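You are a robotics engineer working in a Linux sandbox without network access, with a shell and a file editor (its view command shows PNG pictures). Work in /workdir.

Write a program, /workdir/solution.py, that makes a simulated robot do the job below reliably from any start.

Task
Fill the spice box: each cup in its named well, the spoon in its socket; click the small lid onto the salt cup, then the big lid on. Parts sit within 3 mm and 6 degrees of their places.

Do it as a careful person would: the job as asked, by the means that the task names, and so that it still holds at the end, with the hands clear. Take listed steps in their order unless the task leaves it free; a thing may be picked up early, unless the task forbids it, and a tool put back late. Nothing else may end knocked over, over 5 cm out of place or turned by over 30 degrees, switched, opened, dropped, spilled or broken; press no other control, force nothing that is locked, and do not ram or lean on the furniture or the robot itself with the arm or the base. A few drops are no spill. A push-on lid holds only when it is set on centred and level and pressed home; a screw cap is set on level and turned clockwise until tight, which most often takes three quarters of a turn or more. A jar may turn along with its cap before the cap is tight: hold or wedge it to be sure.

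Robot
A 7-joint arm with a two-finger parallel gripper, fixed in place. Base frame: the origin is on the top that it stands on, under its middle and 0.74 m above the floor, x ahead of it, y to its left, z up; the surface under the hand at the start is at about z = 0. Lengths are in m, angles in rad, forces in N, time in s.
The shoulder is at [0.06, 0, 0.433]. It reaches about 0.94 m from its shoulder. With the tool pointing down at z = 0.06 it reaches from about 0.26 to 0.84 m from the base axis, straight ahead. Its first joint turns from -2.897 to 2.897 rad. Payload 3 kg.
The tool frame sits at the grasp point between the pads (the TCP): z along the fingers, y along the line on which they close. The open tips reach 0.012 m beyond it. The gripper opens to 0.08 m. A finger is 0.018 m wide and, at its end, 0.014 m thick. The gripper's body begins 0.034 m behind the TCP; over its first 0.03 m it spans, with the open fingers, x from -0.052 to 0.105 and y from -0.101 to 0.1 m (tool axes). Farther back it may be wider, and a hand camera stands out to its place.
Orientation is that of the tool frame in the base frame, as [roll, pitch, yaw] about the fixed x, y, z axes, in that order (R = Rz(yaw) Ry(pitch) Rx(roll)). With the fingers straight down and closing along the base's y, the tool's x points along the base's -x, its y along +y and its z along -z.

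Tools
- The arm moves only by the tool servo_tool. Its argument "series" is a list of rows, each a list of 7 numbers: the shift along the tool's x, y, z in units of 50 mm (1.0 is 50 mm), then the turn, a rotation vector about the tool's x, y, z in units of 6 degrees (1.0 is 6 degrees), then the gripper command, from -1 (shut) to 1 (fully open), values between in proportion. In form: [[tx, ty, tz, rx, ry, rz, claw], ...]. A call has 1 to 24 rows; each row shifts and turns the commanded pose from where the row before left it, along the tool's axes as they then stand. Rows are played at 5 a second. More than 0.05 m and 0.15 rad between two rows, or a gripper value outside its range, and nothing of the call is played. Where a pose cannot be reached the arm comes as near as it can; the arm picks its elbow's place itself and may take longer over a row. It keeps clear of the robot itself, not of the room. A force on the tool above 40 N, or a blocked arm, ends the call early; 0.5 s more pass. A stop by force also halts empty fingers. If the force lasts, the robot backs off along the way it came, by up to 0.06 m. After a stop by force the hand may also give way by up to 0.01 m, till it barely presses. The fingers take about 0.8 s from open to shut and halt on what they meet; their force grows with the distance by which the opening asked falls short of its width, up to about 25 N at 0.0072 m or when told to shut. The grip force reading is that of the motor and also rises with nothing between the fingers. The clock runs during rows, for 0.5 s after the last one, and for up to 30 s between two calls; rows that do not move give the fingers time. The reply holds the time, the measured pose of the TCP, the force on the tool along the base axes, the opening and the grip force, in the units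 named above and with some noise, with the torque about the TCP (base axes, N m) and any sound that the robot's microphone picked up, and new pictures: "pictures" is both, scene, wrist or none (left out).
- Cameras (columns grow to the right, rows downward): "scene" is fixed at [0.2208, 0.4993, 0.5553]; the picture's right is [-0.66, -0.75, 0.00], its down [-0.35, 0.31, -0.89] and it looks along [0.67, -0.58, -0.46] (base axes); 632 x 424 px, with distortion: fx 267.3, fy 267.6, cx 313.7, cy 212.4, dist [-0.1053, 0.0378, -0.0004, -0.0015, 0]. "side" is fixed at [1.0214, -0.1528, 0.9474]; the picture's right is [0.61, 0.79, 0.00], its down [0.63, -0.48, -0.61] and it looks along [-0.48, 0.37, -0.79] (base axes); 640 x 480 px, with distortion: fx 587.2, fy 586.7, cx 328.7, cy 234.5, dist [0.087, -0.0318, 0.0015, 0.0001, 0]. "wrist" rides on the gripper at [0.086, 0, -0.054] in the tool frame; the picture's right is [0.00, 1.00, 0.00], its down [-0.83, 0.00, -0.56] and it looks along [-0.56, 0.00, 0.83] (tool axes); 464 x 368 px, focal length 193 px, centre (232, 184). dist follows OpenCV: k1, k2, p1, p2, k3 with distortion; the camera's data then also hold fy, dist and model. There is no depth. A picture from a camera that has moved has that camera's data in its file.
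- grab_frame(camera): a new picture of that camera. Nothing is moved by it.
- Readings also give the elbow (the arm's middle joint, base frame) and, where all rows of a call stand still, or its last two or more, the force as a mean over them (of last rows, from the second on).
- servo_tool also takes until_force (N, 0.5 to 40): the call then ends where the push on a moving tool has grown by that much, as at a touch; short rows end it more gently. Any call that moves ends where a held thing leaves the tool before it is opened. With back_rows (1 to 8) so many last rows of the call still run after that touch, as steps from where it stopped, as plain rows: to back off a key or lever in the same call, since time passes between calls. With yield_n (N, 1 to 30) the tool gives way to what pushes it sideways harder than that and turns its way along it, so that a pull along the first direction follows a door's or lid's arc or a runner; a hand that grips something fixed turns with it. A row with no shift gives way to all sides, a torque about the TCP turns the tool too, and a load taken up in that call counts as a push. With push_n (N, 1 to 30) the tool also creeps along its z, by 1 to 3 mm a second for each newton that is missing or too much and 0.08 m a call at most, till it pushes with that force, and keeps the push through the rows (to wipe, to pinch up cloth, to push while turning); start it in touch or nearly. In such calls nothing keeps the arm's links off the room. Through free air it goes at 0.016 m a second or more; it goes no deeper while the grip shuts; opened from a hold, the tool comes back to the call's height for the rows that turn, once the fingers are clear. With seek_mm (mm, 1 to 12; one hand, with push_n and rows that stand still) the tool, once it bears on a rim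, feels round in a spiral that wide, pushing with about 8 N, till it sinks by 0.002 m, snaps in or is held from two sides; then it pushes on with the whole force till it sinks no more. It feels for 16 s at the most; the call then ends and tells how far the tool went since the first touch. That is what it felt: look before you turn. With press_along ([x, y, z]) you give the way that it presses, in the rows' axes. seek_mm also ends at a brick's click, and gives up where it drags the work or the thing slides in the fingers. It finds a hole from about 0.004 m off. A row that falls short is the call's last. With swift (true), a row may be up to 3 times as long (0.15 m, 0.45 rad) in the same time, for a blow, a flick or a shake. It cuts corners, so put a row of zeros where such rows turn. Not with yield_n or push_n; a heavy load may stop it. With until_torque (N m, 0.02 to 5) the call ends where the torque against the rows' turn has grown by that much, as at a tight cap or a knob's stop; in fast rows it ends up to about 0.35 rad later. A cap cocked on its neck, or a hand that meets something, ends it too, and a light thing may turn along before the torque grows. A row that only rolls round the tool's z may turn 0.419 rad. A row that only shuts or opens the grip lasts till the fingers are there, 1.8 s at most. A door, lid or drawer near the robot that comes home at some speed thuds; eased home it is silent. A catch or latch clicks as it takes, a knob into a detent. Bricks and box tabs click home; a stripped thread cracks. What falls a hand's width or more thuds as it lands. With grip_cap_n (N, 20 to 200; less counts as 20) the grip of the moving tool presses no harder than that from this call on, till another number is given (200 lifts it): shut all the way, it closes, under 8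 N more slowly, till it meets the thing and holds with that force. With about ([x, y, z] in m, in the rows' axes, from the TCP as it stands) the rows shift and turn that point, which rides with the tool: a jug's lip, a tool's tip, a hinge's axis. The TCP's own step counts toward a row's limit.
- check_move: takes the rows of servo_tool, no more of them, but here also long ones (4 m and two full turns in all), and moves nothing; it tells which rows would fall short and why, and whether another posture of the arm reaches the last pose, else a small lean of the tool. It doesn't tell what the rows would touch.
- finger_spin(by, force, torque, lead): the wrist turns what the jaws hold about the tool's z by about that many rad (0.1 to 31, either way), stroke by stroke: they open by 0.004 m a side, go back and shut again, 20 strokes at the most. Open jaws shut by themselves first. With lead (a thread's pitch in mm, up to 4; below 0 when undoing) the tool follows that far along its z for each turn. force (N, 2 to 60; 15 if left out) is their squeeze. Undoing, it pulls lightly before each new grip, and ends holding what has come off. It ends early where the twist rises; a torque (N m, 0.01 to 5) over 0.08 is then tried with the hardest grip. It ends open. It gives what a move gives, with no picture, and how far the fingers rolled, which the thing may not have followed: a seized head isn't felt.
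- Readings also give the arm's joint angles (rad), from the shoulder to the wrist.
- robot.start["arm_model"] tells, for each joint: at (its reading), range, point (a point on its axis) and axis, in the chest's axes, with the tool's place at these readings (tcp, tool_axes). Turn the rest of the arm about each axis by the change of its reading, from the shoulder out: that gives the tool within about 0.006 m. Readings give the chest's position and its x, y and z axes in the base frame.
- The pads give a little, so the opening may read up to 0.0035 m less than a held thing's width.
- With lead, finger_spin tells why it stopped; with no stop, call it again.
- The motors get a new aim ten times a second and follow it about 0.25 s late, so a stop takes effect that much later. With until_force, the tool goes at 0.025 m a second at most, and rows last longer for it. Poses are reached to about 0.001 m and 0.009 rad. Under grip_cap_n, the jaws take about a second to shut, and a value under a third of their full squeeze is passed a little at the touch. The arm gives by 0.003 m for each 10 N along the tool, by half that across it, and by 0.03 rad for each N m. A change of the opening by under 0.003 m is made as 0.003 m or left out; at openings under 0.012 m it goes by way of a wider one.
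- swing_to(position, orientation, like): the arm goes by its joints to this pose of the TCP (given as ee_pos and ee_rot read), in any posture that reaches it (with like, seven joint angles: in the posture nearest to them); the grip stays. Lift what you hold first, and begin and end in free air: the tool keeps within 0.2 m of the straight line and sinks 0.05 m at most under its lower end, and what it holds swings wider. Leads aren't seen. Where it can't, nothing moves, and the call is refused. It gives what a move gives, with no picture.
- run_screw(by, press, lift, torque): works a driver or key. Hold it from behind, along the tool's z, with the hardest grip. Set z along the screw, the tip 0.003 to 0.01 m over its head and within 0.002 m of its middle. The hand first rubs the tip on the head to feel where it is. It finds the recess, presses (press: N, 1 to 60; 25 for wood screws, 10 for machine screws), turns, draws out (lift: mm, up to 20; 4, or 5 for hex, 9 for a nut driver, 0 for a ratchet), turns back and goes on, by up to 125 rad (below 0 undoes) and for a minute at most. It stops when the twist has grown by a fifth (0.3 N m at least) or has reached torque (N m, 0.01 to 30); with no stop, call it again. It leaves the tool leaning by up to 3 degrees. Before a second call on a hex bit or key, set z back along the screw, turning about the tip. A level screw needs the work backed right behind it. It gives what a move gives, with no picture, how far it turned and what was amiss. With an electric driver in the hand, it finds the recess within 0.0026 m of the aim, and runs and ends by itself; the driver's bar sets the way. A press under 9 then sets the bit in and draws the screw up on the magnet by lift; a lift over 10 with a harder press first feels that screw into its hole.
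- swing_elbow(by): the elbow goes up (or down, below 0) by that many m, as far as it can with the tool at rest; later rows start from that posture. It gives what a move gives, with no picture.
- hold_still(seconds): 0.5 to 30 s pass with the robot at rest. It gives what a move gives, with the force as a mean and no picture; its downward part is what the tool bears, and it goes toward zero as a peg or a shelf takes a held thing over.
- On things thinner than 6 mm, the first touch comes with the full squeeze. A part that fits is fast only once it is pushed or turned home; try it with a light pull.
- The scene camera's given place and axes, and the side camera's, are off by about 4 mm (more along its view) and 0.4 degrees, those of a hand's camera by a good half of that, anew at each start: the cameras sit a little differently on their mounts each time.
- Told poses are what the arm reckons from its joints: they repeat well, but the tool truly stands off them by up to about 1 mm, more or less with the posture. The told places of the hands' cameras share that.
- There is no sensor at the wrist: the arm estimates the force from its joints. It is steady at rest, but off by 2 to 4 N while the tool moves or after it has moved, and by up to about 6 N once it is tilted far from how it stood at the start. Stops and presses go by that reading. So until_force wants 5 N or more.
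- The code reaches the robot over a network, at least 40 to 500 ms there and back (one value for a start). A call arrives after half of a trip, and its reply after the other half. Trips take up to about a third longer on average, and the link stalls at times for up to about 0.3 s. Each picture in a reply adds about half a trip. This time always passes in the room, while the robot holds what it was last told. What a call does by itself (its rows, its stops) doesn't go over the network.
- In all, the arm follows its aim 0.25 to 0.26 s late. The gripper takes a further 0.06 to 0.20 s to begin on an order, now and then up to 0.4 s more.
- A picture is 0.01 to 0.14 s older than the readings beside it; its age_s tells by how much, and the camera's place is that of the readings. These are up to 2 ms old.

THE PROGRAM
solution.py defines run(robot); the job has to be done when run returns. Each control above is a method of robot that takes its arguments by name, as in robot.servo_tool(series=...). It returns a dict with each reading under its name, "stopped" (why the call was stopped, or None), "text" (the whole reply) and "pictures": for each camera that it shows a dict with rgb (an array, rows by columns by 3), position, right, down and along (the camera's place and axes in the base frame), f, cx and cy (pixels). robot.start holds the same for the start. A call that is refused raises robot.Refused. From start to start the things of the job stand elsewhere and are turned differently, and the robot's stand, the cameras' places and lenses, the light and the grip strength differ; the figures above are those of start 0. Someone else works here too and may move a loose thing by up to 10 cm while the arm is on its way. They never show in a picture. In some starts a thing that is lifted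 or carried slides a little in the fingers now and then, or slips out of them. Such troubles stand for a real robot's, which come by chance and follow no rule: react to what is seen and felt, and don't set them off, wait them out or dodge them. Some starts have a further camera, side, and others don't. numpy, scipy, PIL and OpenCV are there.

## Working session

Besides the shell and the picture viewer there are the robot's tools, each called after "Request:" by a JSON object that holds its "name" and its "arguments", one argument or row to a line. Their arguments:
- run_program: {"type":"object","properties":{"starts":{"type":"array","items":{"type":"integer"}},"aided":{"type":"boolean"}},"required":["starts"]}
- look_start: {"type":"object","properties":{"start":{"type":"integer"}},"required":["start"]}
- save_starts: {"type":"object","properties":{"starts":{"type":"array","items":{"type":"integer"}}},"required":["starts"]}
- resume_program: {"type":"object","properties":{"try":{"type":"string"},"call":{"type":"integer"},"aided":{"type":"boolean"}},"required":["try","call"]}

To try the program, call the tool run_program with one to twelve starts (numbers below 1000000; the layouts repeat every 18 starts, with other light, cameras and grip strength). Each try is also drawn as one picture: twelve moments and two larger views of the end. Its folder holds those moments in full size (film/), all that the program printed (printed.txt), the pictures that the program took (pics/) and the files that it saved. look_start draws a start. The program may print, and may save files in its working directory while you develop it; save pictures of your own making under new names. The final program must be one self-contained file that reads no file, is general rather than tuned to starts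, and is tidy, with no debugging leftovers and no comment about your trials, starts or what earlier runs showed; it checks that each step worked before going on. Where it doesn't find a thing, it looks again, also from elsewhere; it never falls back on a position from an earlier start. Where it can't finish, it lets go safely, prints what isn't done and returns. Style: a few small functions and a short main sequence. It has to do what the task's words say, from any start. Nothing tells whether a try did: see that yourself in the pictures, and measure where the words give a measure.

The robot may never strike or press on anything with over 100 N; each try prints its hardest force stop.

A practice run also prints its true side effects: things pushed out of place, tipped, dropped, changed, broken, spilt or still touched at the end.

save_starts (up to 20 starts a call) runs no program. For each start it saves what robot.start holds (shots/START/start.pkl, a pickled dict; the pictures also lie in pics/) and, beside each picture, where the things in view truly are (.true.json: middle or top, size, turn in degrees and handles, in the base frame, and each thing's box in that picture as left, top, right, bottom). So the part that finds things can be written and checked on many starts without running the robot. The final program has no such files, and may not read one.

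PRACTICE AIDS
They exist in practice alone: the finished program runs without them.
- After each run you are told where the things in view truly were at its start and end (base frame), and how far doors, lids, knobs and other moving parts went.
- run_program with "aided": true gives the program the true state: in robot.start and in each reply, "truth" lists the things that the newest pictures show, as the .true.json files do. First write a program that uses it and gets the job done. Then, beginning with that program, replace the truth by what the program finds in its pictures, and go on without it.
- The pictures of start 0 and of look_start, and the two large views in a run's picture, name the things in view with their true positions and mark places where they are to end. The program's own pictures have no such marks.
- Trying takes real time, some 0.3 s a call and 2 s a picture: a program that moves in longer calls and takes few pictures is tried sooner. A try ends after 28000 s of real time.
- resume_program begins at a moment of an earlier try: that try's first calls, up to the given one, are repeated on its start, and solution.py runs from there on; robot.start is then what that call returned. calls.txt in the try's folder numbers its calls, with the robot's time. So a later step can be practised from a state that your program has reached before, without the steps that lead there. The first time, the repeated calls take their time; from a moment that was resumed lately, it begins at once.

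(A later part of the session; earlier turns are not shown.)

```bash
cd /workdir/dev; wc -l sol.py wrap.py; sed -n 1,420p sol.py
```

```text
  974 sol.py
   90 wrap.py
 1064 total
"""Fill the spice box: the cups, the spoon, the small lid, then the big lid.

The fixed cameras tell roughly where things are.  The hand camera is calibrated on the
box and then measures each part and its place just before they are handled.

A pose is (x, y, z, heading, tilt).  The hand camera looks along the heading, the fingers
close across it, and a positive tilt swings the fingertips towards it.
"""

from collections import namedtuple
from contextlib import suppress
from itertools import product

import cv2
import numpy as np
from scipy.ndimage import gaussian_filter1d, maximum_filter
from scipy.optimize import least_squares, linear_sum_assignment
from scipy.signal import fftconvolve
from scipy.spatial.transform import Rotation

DEG = np.pi / 180
UP = np.array([0.0, 0.0, 1.0, 0.0, 0.0])
UPRIGHT = UP[:3]

# The robot.
SHOULDER = np.array([0.06, 0.0, 0.433])
STAND_MIDDLE, STAND_HALF, STAND_TOP = np.array([-0.0235, 0.0475]), np.array([0.1735, 0.1725]), 0.10
CAMERA, SIGHT = np.array([0.086, 0.0, -0.054]), np.array([-0.33, 0.0, 0.944])
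ROWS_ABOVE_FINGERS = 235
CARRY_Z, EASY_REACH = 0.125, 0.835

# Each thing is known by one ring, with its radius and its height z at the start.  A part is
# gripped at grip_z, reads as width between the fingers and sits higher by rise in its place.
Kind = namedtuple("Kind", "radius z top grip_z width opening release rise tilts knob", defaults=[None] * 7)
CUP = Kind(0.0262, 0.0475, 0.050, 0.045, 0.0535, 0.068, 0.059, 0.002, range(-70, 41, 5))
SPOON = Kind(0.012, 0.028, 0.061, 0.050, 0.0044, 0.030, 0.010, 0.002, range(-20, 11, 5))
SMALL_LID = Kind(0.0295, 0.014, 0.026, 0.028, 0.0146, 0.040, 0.030, 0.038, range(-15, 11, 5), (0.0069, 0.0, 0.012))
BIG_LID = Kind(0.106, 0.020, 0.030, 0.043, 0.031, 0.060, 0.050, 0.044, range(-45, 21, 5), (0.0151, 0.0065, 0.028))
BOX = Kind(0.1025, 0.0535, 0.054)
CUP_LENGTH, BAND = 0.041, (0.012, 0.0275)  # from the rim to the foot, and to the edges of the coloured band
WELL_ORBIT, LABEL_RADIUS, LABEL_Z = 0.0667, 0.0245, 0.0057
SOCKET_ORBIT, SOCKET_Z = 0.0857, 0.032

# Colours of the spices and their labels: log red/green, log green/blue, log brightness.
SPICES = {
    "salt": (0.03, 0.06, 4.95),
    "turmeric": (0.35, 1.00, 4.35),
    "mustard": (0.07, 0.05, 3.80),
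    "lentils": (0.56, 0.52, 4.40),
    "fennel": (-0.08, 0.47, 4.40),
    "chilli": (0.76, 0.13, 4.10),
    "cumin": (0.21, 0.26, 4.10),
}
COLOUR_SPREAD = np.array([0.08, 0.12, 0.35])
KNOB_COLOUR = (0.03, 0.05, 3.6)
KINDS = {**dict.fromkeys(SPICES, CUP), "spoon": SPOON, "small lid": SMALL_LID, "big lid": BIG_LID, "box": BOX}


class Stuck(Exception):
    """The job cannot go on."""


class Lost(Exception):
    """The part has got away, somewhere near the point given."""


# ---------------------------------------------------------------- geometry


def at(point, z):
    return np.array([point[0], point[1], z])


def polar(radius, angle):
    x, y = radius * np.cos(angle), radius * np.sin(angle)
    return np.stack([x, y, np.zeros_like(x)], -1)


def level(distance, angle):
    """A level shift of a pose."""
    return np.append(polar(distance, angle), [0.0, 0.0])


def circle(centre, radius, count=72):
    return centre + polar(radius, np.arange(count) * 2 * np.pi / count)


def apart(a, b):
    return np.linalg.norm(a[..., :2] - b[..., :2], axis=-1)


def unit(vectors):
    return vectors / np.linalg.norm(vectors, axis=-1, keepdims=True)


def bearing(point):
    return np.arctan2(point[..., 1], point[..., 0] - SHOULDER[0])


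def unwind(heading, point):
    """The same heading, counted within the last joint's range at that point."""
    lowest = bearing(point) - 135 * DEG
    return lowest + (heading - lowest) % (2 * np.pi)


def rotation(pose):
    return Rotation.from_euler("yz", np.stack([np.pi - pose[..., 4], pose[..., 3]], -1))


def reach_margin(poses):
    """How far the wrist's centre stays inside the arm's reach at each pose."""
    along = rotation(poses).apply([0, 0, 1])
    flange = poses[:, :3] - 0.207 * along
    out = polar(1.0, bearing(flange))
    out -= along * (out * along).sum(1, keepdims=True)
    wrist = flange - 0.088 * out / np.linalg.norm(out, axis=1, keepdims=True) - SHOULDER
    span = np.linalg.norm(wrist, axis=1)
    return np.min([span - 0.21, 0.715 - span, np.hypot(*wrist[:, :2].T) - 0.145], 0)


def from_stand(points):
    """The level vector from the robot's stand to each point."""
    offset = points[..., :2] - STAND_MIDDLE
    return offset - np.clip(offset, -STAND_HALF, STAND_HALF)


def off_stand(point, berth):
    """The nearest point or pose that is that far from the stand."""
    away, moved = from_stand(point), np.array(point)
    moved[:2] += away * max(berth / np.linalg.norm(away) - 1, 0)
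    return moved


def within_reach(pose, berth=0.0):
    """The nearest pose on the same bearing that the arm reaches with ease, that far from the stand."""
    poses = np.tile(pose, (140, 1))
    poses[:, :3] = at(SHOULDER, pose[2]) + polar(np.linspace(0.2, 0.895, 140), bearing(pose))
    poses = np.vstack([pose, poses])
    lack = np.maximum(0.02 - reach_margin(poses), berth - np.linalg.norm(from_stand(poses), axis=1))
    return poses[np.argmin(apart(poses, pose) + 10 * np.maximum(lack, 0))]


def hand_points(opening):
    """Points on the fingers, the palm and the camera, in the tool's axes."""
    blocks = [
        ((-0.009, 0.009, 3), (opening / 2, opening / 2 + 0.014, 2), (-0.006, 0.012, 2)),
        ((-0.010, 0.010, 2), (opening / 2, opening / 2 + 0.026, 2), (-0.025, -0.025, 1)),
        ((-0.033, 0.033, 4), (0.008, 0.102, 6), (-0.070, -0.034, 2)),
        ((-0.052, -0.052, 1), (0.0, 0.030, 3), (-0.070, -0.034, 2)),
        ((0.068, 0.105, 3), (0.0, 0.020, 2), (-0.036, -0.036, 1)),
    ]
    half = np.vstack([np.stack(np.meshgrid(*[np.linspace(*side) for side in block]), -1).reshape(-1, 3) for block in blocks])
    return np.vstack([half, half * [1, -1, 1]])


def clearance(poses, opening, obstacles):
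    """The hand's least distance, at each pose, from the stand, the tray's floor and upright tubes."""
    points = poses[:, None, :3] + hand_points(opening) @ rotation(poses).as_matrix().transpose(0, 2, 1)
    room = np.maximum(np.linalg.norm(from_stand(points), axis=-1), points[..., 2] - STAND_TOP) - 0.005
    for centre, inner, outer, top in [(SHOULDER, -1, 0.10, 1.0), (SHOULDER, -1, 2.0, 0.004), *obstacles]:
        off = apart(points, centre)
        room = np.minimum(room, np.max([off - outer, inner - off, points[..., 2] - top], 0))
    return room.min(1)


def best_pose(point, headings, tilts, opening, obstacles, lift, liked):
    """The cost and pose of the heading that suits this point best; the cost is infinite if none does.

    The liked heading is counted from the point's bearing.
    """
    poses = np.column_stack(np.broadcast_arrays(*point, unwind(headings, point), tilts))
    room = clearance(poses, opening, obstacles)
    reach = np.minimum(reach_margin(poses), reach_margin(poses + lift * UP))
    twist = poses[:, 3] - bearing(point)
    cost = 400 * np.maximum(0.008 - room, 0) + 200 * np.maximum(0.025 - reach, 0) + 0.3 * abs(twist - liked) + 3 * abs(tilts)
    cost[(room < 0.0005) | (reach < 0) | (abs(twist - 45 * DEG) > 148 * DEG)] = np.inf
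    return cost.min(), poses[cost.argmin()]


# ---------------------------------------------------------------- pictures


def edge_field(colours):
    """At each pixel, how surely an edge runs there (size) and twice its normal's angle (phase)."""
    colours = cv2.GaussianBlur(colours, (5, 5), 0.8)
    slope = np.nan_to_num(np.gradient(colours, axis=1) + 1j * np.gradient(colours, axis=0))
    return (slope**2).sum(-1) / ((abs(slope) ** 2).sum(-1) + 0.003)


def look_up(image, pixels, outside):
    grid = pixels.reshape(len(pixels), -1, 2).astype(np.float32)
    return cv2.remap(image, grid, None, cv2.INTER_LINEAR, borderValue=(outside,) * 3).reshape(*pixels.shape[:-1], -1)


def hues(colours):
    """Log colours in the terms of SPICES."""
    return colours @ [[1, 0, 1 / 3], [-1, 1, 1 / 3], [0, -1, 1 / 3]]


class View:
    """A picture with its camera; mount is the camera's true shift and turn from its told place."""

    def __init__(self, picture, mount=(0.0,) * 6, rows=None):
        self.picture, self.mount = picture, np.array(mount)
        self.place = np.array(picture["position"])
        self.axes = np.column_stack([picture[key] for key in ("right", "down", "along")])
        self.image = np.log(picture["rgb"][:rows].astype(np.float32) + 6)

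    def project(self, points):
        turn = Rotation.from_rotvec(self.mount[3:]).as_matrix()
        local = ((points - self.place) @ self.axes - self.mount[:3]) @ turn
        flat = np.clip(local[..., :2] / np.maximum(local[..., 2:], 1e-3), -3, 3)
        k1, k2, p1, p2, k3 = self.picture.get("dist", np.zeros(5))
        r2 = (flat**2).sum(-1, keepdims=True)
        flat = flat * (1 + r2 * (k1 + r2 * (k2 + r2 * k3)) + 2 * flat @ [[p2], [p1]]) + r2 * [p2, p1]
        focal = self.picture["f"]
        return flat * [focal, self.picture.get("fy", focal)] + [self.picture["cx"], self.picture["cy"]]

    def colours(self, points):
        """The log colours seen at these points, NaN where the picture does not show them."""
        return look_up(self.image, self.project(points), np.nan)

    def patch(self, centre, radii):
        """The hues on level circles about centre."""
        samples = hues(self.colours(np.vstack([circle(centre, r, 20) for r in radii])))
        samples = samples[~np.isnan(samples[:, 0])]
        return samples if len(samples) > 10 * len(radii) else np.full((1, 3), np.nan)

    def plan(self, centre, half, step):
        """A level grid about centre and the log colours seen on it."""
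        ticks = np.arange(-int(half / step), int(half / step) + 1) * step
        grid = centre + np.stack([*np.meshgrid(ticks, ticks), np.zeros((len(ticks),) * 2)], -1)
        return grid, self.colours(grid)

    def rings(self, centre, radius, reach):
        """Level rings of this radius within reach of centre, as (score, middle), the best first."""
        step = max(radius / 30, reach / 220)
        grid, colours = self.plan(centre, reach + radius, step)
        span = np.arange(-int(radius / step) - 3, int(radius / step) + 4)
        spokes = span + 1j * span[:, None]
        band = np.exp(-0.5 * (abs(spokes) - radius / step) ** 2)
        band /= band.sum()
        score = fftconvolve(edge_field(colours), band * np.exp(-2j * np.angle(spokes)), "same").real
        score /= np.maximum(fftconvolve(~np.isnan(colours[..., 0]), band, "same"), 0.7)
        peaks = (score == maximum_filter(score, 9)) & (score > 0.35) & (apart(grid, centre) < reach)
        return sorted(zip(score[peaks], grid[peaks]), key=lambda peak: -peak[0])

    def hide(self, centre, radius):
        """Blank out a level disc."""
        corners = self.project(circle(centre, radius, 24)).round().astype(np.int32)
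        cv2.fillConvexPoly(self.image, corners, (np.nan,) * 3)

    def follows_edges(self, arcs, blur):
        """For each arc of points, how well it runs along the picture's edges."""
        field = edge_field(self.image)
        field = cv2.GaussianBlur(np.dstack([field.real, field.imag]), (0, 0), blur)
        pixels = self.project(arcs)
        tangents = np.gradient(pixels, axis=-2) @ [1, 1j]
        return -(look_up(field, pixels, 0.0) @ [1, 1j] * np.exp(-2j * np.angle(tangents))).real.mean(-1)

    def trace(self, points, bright, reach):
        """Across a loop of points, the strongest bright line or else step from dark to light.

        Returns the loop's outward normals, the pixels found and how far each can be trusted.
        """
        loop = self.project(points)
        normals = (np.roll(loop, -1, 0) - np.roll(loop, 1, 0))[:, ::-1] * [-1, 1]
        normals /= np.linalg.norm(normals, axis=1, keepdims=True) + 1e-9
        steps = np.arange(-reach - 4, reach + 4.1, 0.25)
        profile = look_up(self.image, loop[:, None] + steps[:, None] * normals[:, None], np.nan)
        if bright:
            response = -25 * gaussian_filter1d(profile.mean(-1), 5, order=2, truncate=3.2)
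        else:
            blue = np.exp(profile[..., 2])
            response = 4 * gaussian_filter1d(blue / blue.mean(1, keepdims=True), 4, order=1)
        response, steps = np.nan_to_num(response[:, 16:-16]), steps[16:-16]
        shift = steps[response.argmax(1)]
        weights = np.clip(response.max(1) / 0.08, 0, 1) * (abs(shift) < reach)
        return normals, loop + shift[:, None] * normals, weights


def fit(outline, guess, spread, reaches=(5, 3, 2)):
    """Fit outline(values), a list of (view, loop of points, bright), to the pictures.

    Returns the values and the share of the outline in view that the pictures bear out.
    """
    guess, spread = np.array(guess, float), np.array(spread)
    change = np.zeros(len(guess))
    for reach in reaches:
        traces = [view.trace(points, bright, reach) for view, points, bright in outline(guess + change * spread)]
        normals, found, weights = (np.concatenate(part) for part in zip(*traces))

        def misses(change):
            loops = np.vstack([view.project(points) for view, points, _ in outline(guess + change * spread)])
            return ((loops - found) * normals).sum(1)

        def residuals(change):
            miss = misses(change) / (0.25 * reach)
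            return np.append(weights * miss / (1 + miss**2) ** 0.4, change)

        change = least_squares(residuals, change).x
    values = guess + change * spread
    in_view = np.concatenate([~np.isnan(view.colours(points)[:, 0]) for view, points, _ in outline(values)])
    return values, np.mean(weights * (abs(misses(change)) < 1)) / max(in_view.mean(), 0.25)


def part_outline(view, kind, centre, axis):
    """A cup's bright rim, or the silhouette of a lid's dark knob."""
    side = unit(np.cross([0, 1, 0], axis))
    frame = np.array([side, np.cross(unit(axis), side), unit(axis)])
    if kind is CUP:
        return view, centre + circle(0.0, kind.radius) @ frame, True
    radius, foot, top = kind.knob
    points = circle(0.0, radius, 48) @ frame
    return view, centre + points + np.outer(np.where(points @ (centre - view.place) > 0, top, foot), frame[2]), False


def fit_part(view, kind, guess, spread):
    return fit(lambda centre: [part_outline(view, kind, centre, UPRIGHT)], guess, spread)


def fit_stray(views, kind, centre, axis):
    """The middle and axis of a part that leans a little at most, more exactly."""
    spread = np.repeat([0.005, 0.15 if kind is CUP else 0.001], 3)
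    values, _ = fit(lambda v: [part_outline(view, kind, v[:3], v[3:]) for view in views], [*centre, *axis], spread)
    return values[:3], unit(values[3:])


def spice_misfit(view, centre):
    """How unlike each spice the colour about centre is."""
    colour = np.median(view.patch(centre, (0.005, 0.011, 0.016)), 0)
    misfit = np.linalg.norm((colour - list(SPICES.values())) / COLOUR_SPREAD, axis=1)
    return dict(zip(SPICES, np.fmin(misfit, 5.0)))


def has_knob(view, centre, face, height):
    """Whether a dark knob stands on the middle of a face with these radii."""
    knob = view.patch(centre + [0, 0, height], (0.002, 0.004))
    return np.median(view.patch(centre, face)[:, 2]) - np.median(knob[:, 2]) > 0.55


def has_brass(view, centre):
    return np.percentile(view.patch(at(centre, 0.048), (0.001, 0.003))[:, 1], 70) > 0.6


def looks_like(view, name, centre, score):
    """Whether the ring at centre belongs to the named thing."""
    kind = KINDS[name]
    if kind is CUP:
        misfit = spice_misfit(view, centre)
        plain = not has_knob(view, centre, (0.014, 0.019), 0.0)
        return score > 0.5 and plain and misfit[name] == min(misfit.values()) < 4
    face = kind.radius * np.array([0.55, 0.7, 0.85])
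    samples = view.patch(centre, face)
    red, yellow, _ = np.median(samples, 0)
    if kind is SPOON:
        return 0.1 < red < 0.6 and -0.05 < yellow < 0.5 and has_brass(view, centre)
    grey = abs(red - 0.06) < 0.22 and abs(yellow - 0.1) < 0.25
    if kind is BOX:
        samples = view.patch(centre, (0.035, 0.05, 0.065, 0.08))
        return grey and np.percentile(samples[:, 0] + samples[:, 1], 93) > 0.45 and samples[:, 2].std() > 0.25
    return score > 0.5 and grey and has_knob(view, centre, face, 0.2 * kind.radius) and samples[:, 2].std() < 0.4


def stray_scores(view, name, guesses, blur):
    """How well the view bears out each guess at a part: the middle of its ring, then its axis."""
    kind, centres, axes = KINDS[name], guesses[:, None, :3], guesses[:, None, 3:]
    sight = unit(view.place - centres)
    facing, side = (sight * axes).sum(-1), unit(np.cross(axes, sight))
    frame = np.concatenate([np.cross(side, axes), side, axes], 1)

    def misfit(marks, colour):
        misfits = (hues(view.colours(centres + marks @ frame)) - colour) / COLOUR_SPREAD * [1, 1, 0.5]
        return np.sort(np.fmin(np.linalg.norm(misfits, axis=-1), 6))[:, :2].mean(1, keepdims=True)

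    arc = polar(1.0, np.linspace(-1.25, 1.25, 6))
    if kind is CUP:
        ring = kind.radius * arc
        arcs = [ring, -ring, ring - CUP_LENGTH * UPRIGHT, -ring - CUP_LENGTH * UPRIGHT, *(ring - depth * UPRIGHT for depth in BAND)]
        arcs += [np.linspace([0.003, y, -0.004], [0.003, y, -0.037], 6) for y in (-0.027, 0.027)]
        flank = np.clip(2.5 * np.sqrt(1 - facing**2) - 0.5, 0, 1)
        up, down = np.maximum(flank, facing > 0), np.maximum(flank, facing < 0)
        weights = np.hstack([up, facing > 0, down, facing < 0, flank, flank, flank, flank])
        band = misfit(ring[1:5] - np.mean(BAND) * UPRIGHT, SPICES[name])
        spice = np.where(facing > 0, misfit(-0.4 * ring[1:5] - 0.006 * UPRIGHT, SPICES[name]), 4)
        colour = band + (spice - band) * facing**2
    else:
        arcs, weights = [kind.radius * arc, -kind.radius * arc, kind.knob[2] * UPRIGHT - kind.knob[0] * arc], np.ones((1, 3))
        colour = misfit(np.outer([0.5, 0.9], kind.knob[2] * UPRIGHT), KNOB_COLOUR)
    edges = view.follows_edges(centres[:, None] + np.array(arcs) @ frame[:, None], blur)
    return (edges * weights).sum(1) / (weights.sum(1) + 0.5) * (1 - colour[:, 0] / 10)


def locate_stray(views, name, near, reach, taken):
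    """The score, middle and axis of a fallen part within reach of near, away from the taken points."""
    random, kind = np.random.default_rng(0), KINDS[name]
    half = (CUP_LENGTH if kind is CUP else kind.z - 0.004) / 2

    def underside(axes):
        return kind.radius * np.hypot(axes[:, 0], axes[:, 1]) + half * abs(axes[:, 2])

    def rate(guesses, blur):
        middles, axes = guesses[:, :3], unit(guesses[:, 3:])
        free = (np.linalg.norm(middles[:, None] - taken, axis=-1) > 0.04).all(1) & (middles[:, 2] > underside(axes) - 0.002)
        rings = np.hstack([middles + half * axes, axes])
        return free * np.mean([stray_scores(view, name, rings, blur * np.sqrt(kind.radius / CUP.radius)) for view in views], 0)

    best, count = [], 30000
    for share in np.arange(14) / 14:
        leans = (share + random.random(count) / 14) ** 1.2 * (np.pi if kind is CUP else 0.7)
        axes = polar(np.sin(leans), random.uniform(0, 2 * np.pi, count)) + np.outer(np.cos(leans), UPRIGHT)
        spots = near[:2] + random.uniform(-reach, reach, (count, 2))
        guesses = np.column_stack([spots, underside(axes) + 0.06 * random.random(count) ** 3, axes])
        best.append(guesses[np.argsort(rate(guesses, 1.2 + 13 * reach))[-30:]])
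    best = np.vstack(best)
    for size in 0.8 ** np.arange(10):
        guesses = best[:, None] + size * random.uniform(-1, 1, (len(best), 50, 6)) * np.repeat([0.006, 0.007 / kind.radius], 3)
        guesses[:, 0] = best
        scores = rate(guesses.reshape(-1, 6), 0.6 + size).reshape(-1, 50)
        best = guesses[np.arange(len(best)), scores.argmax(1)]
```

```bash
cd /workdir/dev; sed -n 420,1000p sol.py
```

```text
        best = guesses[np.arange(len(best)), scores.argmax(1)]
    middle, axis = best[scores.max(1).argmax()].reshape(2, 3)
    return scores.max(), middle + half * unit(axis), unit(axis)


def spoon_bowl(view, holder):
    """The middle and direction of the brass bowl over the holder, seen from above."""
    grid, colours = view.plan(at(holder, 0.048), 0.016, 0.0004)
    brass = grid[colours[..., 1] - colours[..., 2] > 0.55][:, :2]
    if len(brass) < 100:
        raise Stuck("the spoon's bowl is not to be seen")
    x, y = np.linalg.eigh(np.cov(brass.T))[1][:, 1]
    return at(brass.mean(0), SPOON.z), np.arctan2(y, x)


# ---------------------------------------------------------------- the arm


class Arm:
    """Turns poses into servo rows and keeps track of the commanded pose."""

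    def __init__(self, robot):
        self.robot, self.reply = robot, robot.start
        self.mount = np.zeros(6)
        self.claw = 1.0
        self.load = None  # the kind of part in the fingers
        self.clicked = False
        self.take_measured()

    def measured(self):
        return np.array(self.reply["ee_pos"]), Rotation.from_euler("xyz", self.reply["ee_rot"])

    def take_measured(self):
        point, self.turn = self.measured()
        _, across, along = self.turn.as_matrix().T
        heading = unwind(np.arctan2(-across[0], across[1]), point)
        self.pose = np.array([*point, heading, np.arctan2(along @ polar(1.0, heading), -along[2])])

    def rows_to(self, pose, step):
        shift, spin = pose[:3] - self.pose[:3], (self.turn.inv() * rotation(pose)).as_rotvec()
        count = int(max(np.linalg.norm(shift) / step, np.linalg.norm(spin) / 0.14)) + 1
        turns = self.turn * Rotation.from_rotvec(np.outer(np.arange(count), spin / count))
        self.pose, self.turn = pose, rotation(pose)
        return [[*row, *spin / count / (6 * DEG), self.claw] for row in turns.inv().apply(shift) / count / 0.05]

    def move(self, *poses, step=0.035, **options):
        """Go through the poses in straight lines; True unless the move was stopped."""
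        start = self.pose[:3]
        rows = np.vstack([self.rows_to(pose, step) for pose in poses]).tolist()
        for first in range(0, len(rows), 24):
            self.reply = self.robot.servo_tool(series=rows[first : first + 24], **options)
            self.clicked |= "snap" in str(self.reply.get("heard"))
            if self.load and not self.holds(self.load):
                self.load = None
                self.take_measured()
                self.rise()
                self.grip(0.06)
                raise Lost(self.pose[:3])
            if self.reply["stopped"]:
                break
        else:
            return True
        if "row's line" in self.reply["stopped"]:
            line = self.pose[:3] - start
            self.pose = np.array([*start + line * (line @ (self.measured()[0] - start)) / (line @ line), *self.pose[3:]])
        else:
            self.take_measured()
        return False

    def arrive(self, *poses):
        """Move in free air, and correct the tool until it stands at the last pose."""
        goal = poses[-1]
        for _ in range(3):
            self.move(*poses)
            point, turn = self.measured()
            if np.linalg.norm(point - goal[:3]) < 0.003 and (turn.inv() * rotation(goal)).magnitude() < 0.02:
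                return
            self.take_measured()
            poses = [goal]
        raise Stuck("the arm does not get to its pose")

    def travel(self, goal):
        """Rise, swing round the base at a height and radius that are free, and go to goal."""
        berth = self.load.radius + 0.015 if self.load else 0.0
        start, end = (within_reach(pose + max(CARRY_Z - pose[2], 0) * UP) for pose in (self.pose, goal))
        ends = np.array([[apart(pose, SHOULDER), bearing(pose), *pose[2:]] for pose in (start, end)])
        count = int(max(np.linalg.norm(end[:3] - start[:3]) / 0.03, np.linalg.norm(end[3:] - start[3:]) / 0.12)) + 2
        arc = [np.array([*at(SHOULDER, z) + polar(r, angle), *rest]) for r, angle, z, *rest in np.linspace(*ends, count)]
        self.arrive(*(within_reach(pose, berth) for pose in arc), goal)

    def straighten(self):
        """Swing the elbow back over the arm if it has wandered to the side."""
        if abs(self.reply["joint angles"][2]) < 1.2:
            return
        ahead = bearing(self.pose)
        self.travel(np.array([*at(SHOULDER, 0.25) + polar(0.45, ahead), ahead, 0.0]))
        with suppress(self.robot.Refused):
            like = [ahead, 0.2, 0.0, 2.3, 0.0, 0.6, 0.0]
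            self.reply = self.robot.swing_to(position=self.reply["ee_pos"], orientation=self.reply["ee_rot"], like=like)
            self.take_measured()

    def probe(self, goal, force):
        """Feel the way to goal; True if something was touched first."""
        return not self.move(goal, step=0.005, until_force=force)

    def rise(self):
        self.move(self.pose + max(0.09 - self.pose[2], 0.03) * UP, step=0.02)

    def grip(self, opening):
        self.load, self.claw = None, opening / 0.04 - 1
        self.move(self.pose)

    def holds(self, kind):
        return abs(self.reply["finger_gap"] - kind.width) < 0.0025 and self.reply["grip_force"] > 8

    def look_at(self, point, heading, tilt, distance):
        """A hand picture of point from that far."""
        pose = np.array([*point, heading, tilt])
        pose[:3] -= rotation(pose).apply(CAMERA + distance * SIGHT)
        pose = within_reach(pose + max(CARRY_Z - pose[2], 0) * UP)
        pose[3] = np.clip(unwind(heading, point), bearing(pose) - 105 * DEG, bearing(pose) + 195 * DEG)
        self.travel(pose)
        return self.look()

    def look(self):
        self.move(self.pose, pictures="wrist")
        return View(self.reply["pictures"]["wrist"], self.mount, ROWS_ABOVE_FINGERS)

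    def fixed_views(self):
        names = [name for name in self.robot.start["pictures"] if name != "wrist"]
        return [View(self.robot.grab_frame(camera=name)["pictures"][name]) for name in names]


# ---------------------------------------------------------------- the job


class Job:
    def __init__(self, robot):
        self.arm = Arm(robot)
        self.where = {}  # the middle of each thing's ring, as last seen
        self.box_yaw = self.spoon_yaw = 0.0
        self.angles = {}  # of the wells and the socket, about the box's middle
        self.placed = []
        self.lost = {}  # for each part that has got away, about where
        self.vacant = []  # spots that parts were taken from, each with the part's kind
        self.rest = None  # the pose at which the held part can be put back

    # ------------------------------------------------------------ finding

    def spot(self, view, name, near, reach):
        """Note the thing's place if the view shows it within reach of near."""
        kind = KINDS[name]
        for score, centre in view.rings(at(near, self.where.get(name, [0, 0, kind.z])[2]), kind.radius, reach):
            in_box = kind is not BOX and apart(centre, self.where.get("box", SHOULDER)) < BOX.radius
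            if not in_box and 0.12 < apart(centre, SHOULDER) < 0.95 and looks_like(view, name, centre, score):
                self.where[name] = centre
                return True
        return False

    def search(self, name, near):
        """Look for a thing from high up, from several places and with every camera."""
        for swing, turn in ((0, 0), (0, 170), (0.45, 80), (-0.45, 10), (-0.2, -80)):
            point = at(SHOULDER, 0.03) + polar(apart(near, SHOULDER), bearing(near) + swing)
            view = self.arm.look_at(point, bearing(point) + turn * DEG, 0.0, 0.3)
            if self.spot(view, name, point, 0.3):
                return
            if KINDS[name] is not SPOON and any(self.spot(v, name, near, 0.6) for v in self.arm.fixed_views()):
                return
        raise Stuck(f"the {name} is nowhere to be seen")

    def find(self, name, heading, tilt):
        """A close view of the thing, following it if it has been moved."""
        distance = {SPOON: 0.15, BOX: 0.22, BIG_LID: 0.24}.get(KINDS[name], 0.17)
        for _ in range(5):
            last = self.where[name]
            view = self.arm.look_at(last, heading, tilt, distance)
            if not (self.spot(view, name, last, 0.02) or self.spot(view, name, last, 0.13)):
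                self.search(name, last)
            elif apart(self.where[name], last) < 0.012:
                return view
        raise Stuck(f"the {name} cannot be made out")

    def locate(self, name, near):
        """The middle of the ring and the axis of a part that has got away near this point."""
        kind = KINDS[name]
        others = [(centre, radius) for centre, _, radius, _ in self.obstacles(name) if radius < 0.04]
        taken = np.array([SHOULDER, *(centre - 0.02 * UPRIGHT for centre, _ in others if kind is CUP)])
        for centre in (near, *circle(near, 0.16, 6)):
            for reach, distance in ((0.1, 0.26), (0.018, 0.16 + kind.radius)):
                views = [self.arm.look_at(at(centre, 0.04), bearing(centre) + turn * DEG, 0.0, distance) for turn in (-85, 0, 95, 180)]
                for view, (other, radius) in product(views, others):
                    view.hide(other, radius)
                score, ring, axis = locate_stray(views, name, centre, reach, taken)
                centre = ring - 0.02 * axis
            if score > 0.25:
                return fit_stray(views, kind, ring, axis) if axis[2] > 0.97 else (ring, axis)
        raise Stuck(f"the {name} has fallen out of sight")

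    def place_of(self, name, box=None):
        """The middle of the part's ring when it sits in its place."""
        x, y, yaw = (*self.where["box"][:2], self.box_yaw) if box is None else box
        kind = KINDS[name]
        orbit = 0.0 if name not in self.angles else SOCKET_ORBIT if kind is SPOON else WELL_ORBIT
        return np.array([x, y, kind.z + kind.rise]) + polar(orbit, yaw + self.angles.get(name, 0.0))

    def box_outline(self, view, box, label_radius=LABEL_RADIUS):
        """The box's rim, the rims of the cups in it and the coloured labels that still show."""
        loops = [(view, circle(at(box, BOX.z), BOX.radius, 120), True)]
        for name in SPICES:
            centre = self.place_of(name, box)
            if name in self.placed:
                loops.append((view, circle(centre, CUP.radius, 12), True))
            elif name != "salt":
                loops.append((view, circle(at(centre, LABEL_Z), label_radius, 30), False))
        return loops

    def well_misfits(self, view, z):
        """For each spice, how unlike it the colour is at every 2 degrees round the box."""
        misfits = [spice_misfit(view, point) for point in circle(at(self.where["box"], z), WELL_ORBIT, 180)]
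        return {name: np.array([misfit[name] for misfit in misfits]) for name in SPICES if name != "salt"}

    def read_labels(self, view):
        """Tell the wells apart by their labels, and find the dark socket between two of them."""
        misfits = self.well_misfits(view, LABEL_Z)
        table = np.array(list(misfits.values()))
        phase = gaussian_filter1d(table.min(0).reshape(6, 30).sum(0), 3, mode="wrap").argmin()
        self.box_yaw = phase * 2 * DEG
        self.angles = dict(zip(misfits, linear_sum_assignment(table[:, phase::30])[1] * 60 * DEG))

    def find_socket(self, views):
        def brightness(angle):
            point = at(self.where["box"], SOCKET_Z - 0.002) + polar(SOCKET_ORBIT, self.box_yaw + angle)
            return np.nanmean([np.median(view.patch(point, (0.002, 0.004))[:, 2]) for view in views])

        self.angles["spoon"] = min(np.arange(30, 360, 60) * DEG, key=brightness)

    def calibrate(self, views):
        """Fit the hand camera's mount and the box's pose to views from all sides."""

        def outline(values, rims=True):
            for view in views:
                view.mount = values[4:]
            loops = [loop for view in views for loop in self.box_outline(view, values[:3], values[3])]
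            return [loop for loop in loops if rims or not loop[2]]

        values = [*self.where["box"][:2], self.box_yaw, LABEL_RADIUS, *self.arm.mount]
        spread = [0.01, 0.01, 0.1, 0.0003, 0.004, 0.004, 0.008, 0.005, 0.005, 0.005]
        values, _ = fit(lambda values: outline(values, rims=False), values, spread, (14, 8, 4))
        values, support = fit(outline, values, spread, (4, 3, 2))
        if support < 0.4:
            raise Stuck("the box does not fit its pictures")
        self.where["box"], self.box_yaw, self.arm.mount = at(values, BOX.z), values[2], values[4:]

    def refit_box(self, view):
        """Update the box's pose if the view shows it about where it was; True if so."""
        guess = [*self.where["box"][:2], self.box_yaw]
        values, support = fit(lambda box: self.box_outline(view, box), guess, [0.003, 0.003, 0.03])
        if support > 0.5:
            self.where["box"], self.box_yaw = at(values, BOX.z), values[2]
        return support > 0.5

    def measure_box(self, heading, tilt):
        """Update the box's pose from a full view, following it if it has been moved or turned."""
        last = self.where["box"]
        view = self.find("box", heading, tilt)
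        if apart(self.where["box"], last) > 0.006:
            labels, cups = self.well_misfits(view, LABEL_Z), self.well_misfits(view, CUP.z)
            shifted = [np.roll((cups if name in self.placed else labels)[name], -round(self.angles[name] / (2 * DEG))) for name in labels]
            self.box_yaw = gaussian_filter1d(sum(shifted), 3, mode="wrap").argmin() * 2 * DEG
        self.refit_box(view)

    def survey(self):
        """Find every thing, read the labels and calibrate the hand camera."""
        views = self.arm.fixed_views()
        for name in ("box", "big lid", *SPICES):
            any(self.spot(view, name, self.where.get("box", SHOULDER), 0.9 if KINDS[name] is not CUP else 0.65) for view in views)
        if "box" not in self.where:
            self.search("box", self.arm.pose)
        ahead = bearing(self.where["box"])
        views = [self.find("box", ahead - 85 * DEG, 0.0)]
        self.read_labels(views[0])
        for turn, distance in ((-85, 0.14), (0, 0.22), (95, 0.22), (95, 0.14), (180, 0.22)):
            views.append(self.arm.look_at(self.where["box"], ahead + turn * DEG, 0.0, distance))
        self.calibrate(views)
        self.find_socket(views)
        cups = [self.where[name] for name in SPICES if name in self.where]
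        tray = np.median(cups, 0) if cups else self.where["box"]
        view = self.arm.look_at(tray, bearing(tray) + 10 * DEG, 0.0, 0.32)
        for name in (*SPICES, "small lid", "spoon"):
            if not self.spot(view, name, tray, 0.3):
                self.search(name, tray)
        if "big lid" not in self.where:
            self.search("big lid", self.where["box"])

    # ------------------------------------------------------------ planning

    def obstacles(self, name, also_placed=()):
        """Everything but the named part, as upright tubes: middle, inner and outer radius, top."""
        tubes = [(self.where["box"], BOX.radius - 0.001, BOX.radius + 0.002, BOX.top)]
        for other, kind in KINDS.items():
            if other not in (name, "box"):
                centre = self.place_of(other) if other in (*self.placed, *also_placed) else self.where[other]
                tubes.append((centre, -1, kind.radius + 0.001, kind.top + centre[2] - kind.z))
        return tubes

    def plan(self, name, goal, axis=UPRIGHT, slant=0.0):
        """The cost, grasp pose and release pose that bring the part's ring to goal and its axis up to that slant."""
        kind, obstacles = KINDS[name], self.obstacles(name)
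        to_headings = self.box_yaw + np.arange(0, 360, 5) * DEG
        from_headings = to_headings[abs(polar(1.0, to_headings + np.pi / 2) @ axis) < 0.15]
        if kind is SPOON:
            from_headings = self.spoon_yaw + np.array([0, np.pi])
            to_headings = self.box_yaw + self.angles[name] + np.array([-0.5, 0.5]) * np.pi
        leans = np.arctan2(-polar(1.0, from_headings) @ axis, axis[2])
        leans -= np.clip(leans, -slant, slant)
        plans = []
        for tilt in np.array(kind.tilts) * DEG:
            above = kind.grip_z - kind.z + (0.006 * abs(tilt) if axis[2] > 0.7 else -0.005)
            put_cost, release = best_pose(goal + above * UPRIGHT, to_headings, tilt, kind.width, obstacles, 0.04, 0.3)
            grip, twist = self.where[name] + above * axis, release[3] - bearing(release)
            pick_cost, grasp = best_pose(grip, from_headings, tilt + leans, kind.opening, obstacles, 0.012, twist)
            plans.append((pick_cost + put_cost, grasp, release))
        return min(plans, key=lambda plan: plan[0])

    def goal_of(self, name):
        """Where the part's ring is let go; the spoon slides down the last of its socket by itself."""
        return self.place_of(name) + [0, 0, 0.015 * (name == "spoon")]

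    def can_wait(self, name):
        """Whether the hand still gets to the cup's well once all the others are filled."""
        headings, tilts = np.meshgrid(self.box_yaw + np.arange(0, 360, 5) * DEG, np.arange(-20, 11, 5) * DEG)
        cost, _ = best_pose(self.place_of(name), headings.ravel(), tilts.ravel(), CUP.width, self.obstacles(name, SPICES), 0.04, 0.3)
        return cost < np.inf

    def urgency(self, name):
        """Fallen cups come first and those that cannot wait, then the easiest and nearest, which clear the way."""
        if name in self.lost or name not in SPICES:
            return np.inf
        effort = min(self.plan(name, self.goal_of(name))[0], 10) + 20 * apart(self.where[name], self.where["box"])
        return 10 * (not self.can_wait(name)) - effort

    def plan_aside(self, name, axis=UPRIGHT):
        """The grasp pose, release pose and spot for standing the part on a vacant spot.

        A cup rocks upright from a small slant by itself; an upturned one is laid on its side first.
        """
        kind = KINDS[name]
        others = np.array([centre for centre, *_ in self.obstacles(name)])
        spots = [spot for spot, suits in self.vacant if suits is kind and apart(others, spot).min() > kind.radius + 0.04]
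        spots.sort(key=lambda spot: abs(apart(spot, SHOULDER) - 0.5))
        for slant, spot in product((0, 25, 90) if axis[2] < -0.4 else (0, 25), spots):
            cost, grasp, release = self.plan(name, spot, axis, slant * DEG)
            if cost < np.inf:
                return grasp, release, spot
        raise Stuck(f"the {name} is out of the hand's reach")

    def route(self, name):
        """The plan to the part's place or, if no one grip suits both ends, to a vacant spot on the way."""
        cost, grasp, release = self.plan(name, self.goal_of(name))
        return (grasp, release, None) if cost < np.inf else self.plan_aside(name)

    # ------------------------------------------------------------ handling

    def measure_part(self, name):
        """Update the part's place from a close view with the hand turned as it will grasp."""
        kind = KINDS[name]
        if kind is SPOON:
            self.find(name, unwind(self.arm.pose[3], self.where[name]), 0.0)
            ahead = self.arm.pose[3]
            view = self.arm.look_at(at(self.where[name], 0.048) + polar(0.035, ahead), ahead, 0.0, 0.12)
            self.where[name], self.spoon_yaw = spoon_bowl(view, self.where[name])
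            return
        try:
            grasp = self.route(name)[0]
        except Stuck:
            self.find(name, bearing(self.where[name]) + 90 * DEG, 0.0)
            grasp = self.route(name)[0]
        view = self.find(name, *grasp[3:])
        self.where[name], _ = fit_part(view, kind, self.where[name], [0.005, 0.005, 0.0001])

    def draw_nearer(self, name):
        """Drag the big lid towards the base with the fingertips until its knob is in easy reach."""
        arm = self.arm
        for _ in range(8):
            self.find(name, bearing(self.where[name]), 0.0)
            radius, ahead = apart(self.where[name], SHOULDER), bearing(self.where[name])
            if radius < EASY_REACH:
                return
            touch = np.array([*at(SHOULDER, 0.04) + polar(min(radius - 0.045, 0.83), ahead), ahead + 178 * DEG, -35 * DEG])
            arm.claw = -1.0
            arm.travel(touch + 0.035 * UP)
            if arm.probe(touch - 0.012 * UP, 7):
                press = arm.pose + (arm.measured()[0][2] - arm.pose[2] - 0.006) * UP
                arm.move(press, press - level(0.04, ahead), step=0.021)
            arm.rise()
            self.where[name] = self.where[name] - polar(0.03, ahead)

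    def pick(self, name, grasp):
        """Take the part and lift it.  Returns the way from the TCP to its ring (ahead, left, up), or None."""
        arm, kind = self.arm, KINDS[name]
        approach = np.append(-rotation(grasp).apply([0, 0, max(0.09 - grasp[2], 0.04)]), [0, 0])
        arm.claw = kind.opening / 0.04 - 1
        arm.travel(grasp + approach)
        if not arm.probe(grasp, 6) or arm.pose[2] < grasp[2] + 0.003:
            arm.grip(0.0)
        if not arm.holds(kind):
            arm.grip(kind.opening)
            arm.move(grasp + approach)
            return None
        gap = self.where[name] - arm.measured()[0]
        arm.load, self.rest = kind, off_stand(grasp, kind.radius + 0.02)
        arm.move(grasp + 0.008 * UP, self.rest + 0.008 * UP, self.rest + 0.012 * UP, self.rest + approach, step=0.015)
        return np.array([gap @ polar(1.0, grasp[3]), 0.0, gap[2]])

    def set_down(self, pose):
        """Stand the held part on what lies under pose, and let go."""
        opening = self.arm.load.opening
        self.arm.travel(pose + 0.04 * UP)
        self.arm.probe(pose - 0.016 * UP, 6)
        self.arm.grip(opening)
        self.arm.rise()

    def poke(self, kind, aim):
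        """Lower the held part at aim; True if it went home."""
        arm = self.arm
        if not arm.probe(aim + 0.02 * UP, 7):
            lag = at(arm.pose[:3] - arm.measured()[0], 0.0)
            arm.probe(aim + np.append(lag, [0, 0]) - 0.006 * UP * (kind is not SPOON), 6)
        short = arm.measured()[0][2] - aim[2]
        if kind.knob and (short < 0.013 or arm.clicked):
            arm.probe(arm.pose - 0.016 * UP, 24)
        return arm.clicked if kind.knob else short < 0.006

    def seat(self, name, release, offset, attempt):
        """Carry the held part to its place and feel round for the way in; True once it is let go there."""
        arm, kind = self.arm, KINDS[name]

        def home():
            return np.array([*self.goal_of(name) - Rotation.from_euler("z", release[3]).apply(offset), *release[3:]])

        hover = max(0.035, 0.105 - home()[2]) * UP
        arm.travel(home() + hover)
        if kind is not BIG_LID and not self.refit_box(arm.look()):
            self.measure_box(*release[3:])
            arm.travel(home() + hover)
        arm.clicked = False
        for step in (0, *range(1 + attempt % 3 * 5, 6 + attempt % 3 * 5)):
            if self.poke(kind, home() + level(0.0011 * np.sqrt(step), release[3] + 2.4 * step - 2.1)):
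                arm.grip(kind.release)
                arm.rise()
                return True
            arm.move(arm.pose + max(home()[2] + 0.022 - arm.pose[2], 0.005) * UP, step=0.01)
        return False

    def seen_in_place(self, name, heading):
        """Whether a new, slanting view shows the part sitting in its place."""
        kind = KINDS[name]
        view = self.arm.look_at(self.place_of(name), heading, 0.0, 0.2)
        if kind is not BIG_LID and not self.refit_box(view):
            return False
        place = self.place_of(name)
        if kind is SPOON:
            return has_brass(view, place)
        centre, support = fit_part(view, kind, place, [0.002, 0.002, 0.0003])
        return support > 0.6 and apart(centre, place) < (0.006 if kind is BIG_LID else 0.003)

    def in_place(self, name):
        """Whether the part is seen in its place; glare can hide it from one side."""
        return any(self.seen_in_place(name, heading) for heading in self.arm.pose[3] + np.array([0, 90, 180]) * DEG)

    def bring(self, name, attempt):
        """Take the standing part to its place, or on its way there; True once it is in its place."""
        self.arm.straighten()
        if name == "big lid":
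            self.draw_nearer(name)
            self.measure_box(*self.route(name)[1][3:])
        self.measure_part(name)
        grasp, release, spot = self.route(name)
        self.vacant.append((off_stand(self.where[name], KINDS[name].radius + 0.02), KINDS[name]))
        offset = self.pick(name, grasp)
        if offset is None:
            return False
        if spot is None and self.seat(name, release, offset, attempt):
            if not self.in_place(name):
                raise Lost(self.place_of(name))
            return True
        self.set_down(self.rest if spot is None else release)
        self.where[name] = self.vacant[-1][0] if spot is None else spot
        return False

    def rescue(self, name):
        """Find a part that has got away and stand it on the tray or table again; True if it fell into its place."""
        kind = KINDS[name]
        if kind is not BIG_LID and apart(self.lost[name], self.where["box"]) < 0.2:
            self.measure_box(self.arm.pose[3], 0.0)
        if kind is SPOON:
            del self.lost[name]
            return self.in_place(name)
        centre, axis = self.locate(name, self.lost[name])
        self.where[name] = self.lost[name] = centre
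        upright = axis[2] > 0.995
        if upright and np.linalg.norm(centre - self.place_of(name)) < 0.004 and (kind is CUP or self.arm.clicked):
            return True
        if upright and abs(centre[2] - kind.z) < 0.006 and apart(centre, self.where["box"]) > BOX.radius:
            del self.lost[name]
            return False
        grasp, release, spot = self.plan_aside(name, UPRIGHT if upright else axis)
        if self.pick(name, grasp) is not None:
            self.set_down(release)
            self.where[name] = self.lost[name] = spot
        return False

    def deliver(self, *names):
        """Bring these parts to their places, starting over whenever a step does not work.

        A part that gives trouble again and again waits until the others are out of its way.
        """
        tries, self.arm.clicked = dict.fromkeys(names, 0), False
        while tries:
            name = min(tries, key=lambda name: (tries[name] // 5, -self.urgency(name)))
            tries[name] += 1
            try:
                if self.rescue(name) if name in self.lost else self.bring(name, tries[name] - 1):
                    self.placed.append(name)
                    del tries[name]
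            except Lost as loss:
                self.lost[name] = loss.args[0]
            except Stuck:
                if self.arm.load or len(tries) == 1 or tries[name] > 5:
                    raise
                tries[name] = 5
            if tries.get(name, 0) >= 15:
                raise Stuck(f"the {name} does not go into its place")

    def stand_clear(self):
        """Put back what is still held, and lift the hand away."""
        with suppress(Stuck, Lost, self.arm.robot.Refused):
            if self.arm.load:
                self.set_down(self.rest)
        if self.arm.load:
            self.arm.grip(self.arm.load.opening)
        self.arm.move(within_reach(self.arm.pose + max(0.2 - self.arm.pose[2], 0) * UP))


def run(robot):
    job = Job(robot)
    try:
        job.survey()
        job.deliver(*SPICES)
        for name in ("spoon", "small lid", "big lid"):
            job.deliver(name)
    except (Stuck, robot.Refused) as trouble:
        left = [name for name in KINDS if name != "box" and name not in job.placed]
        print(f"Stopped: {trouble}. Not in place: {', '.join(left)}.")
    job.stand_clear()
```

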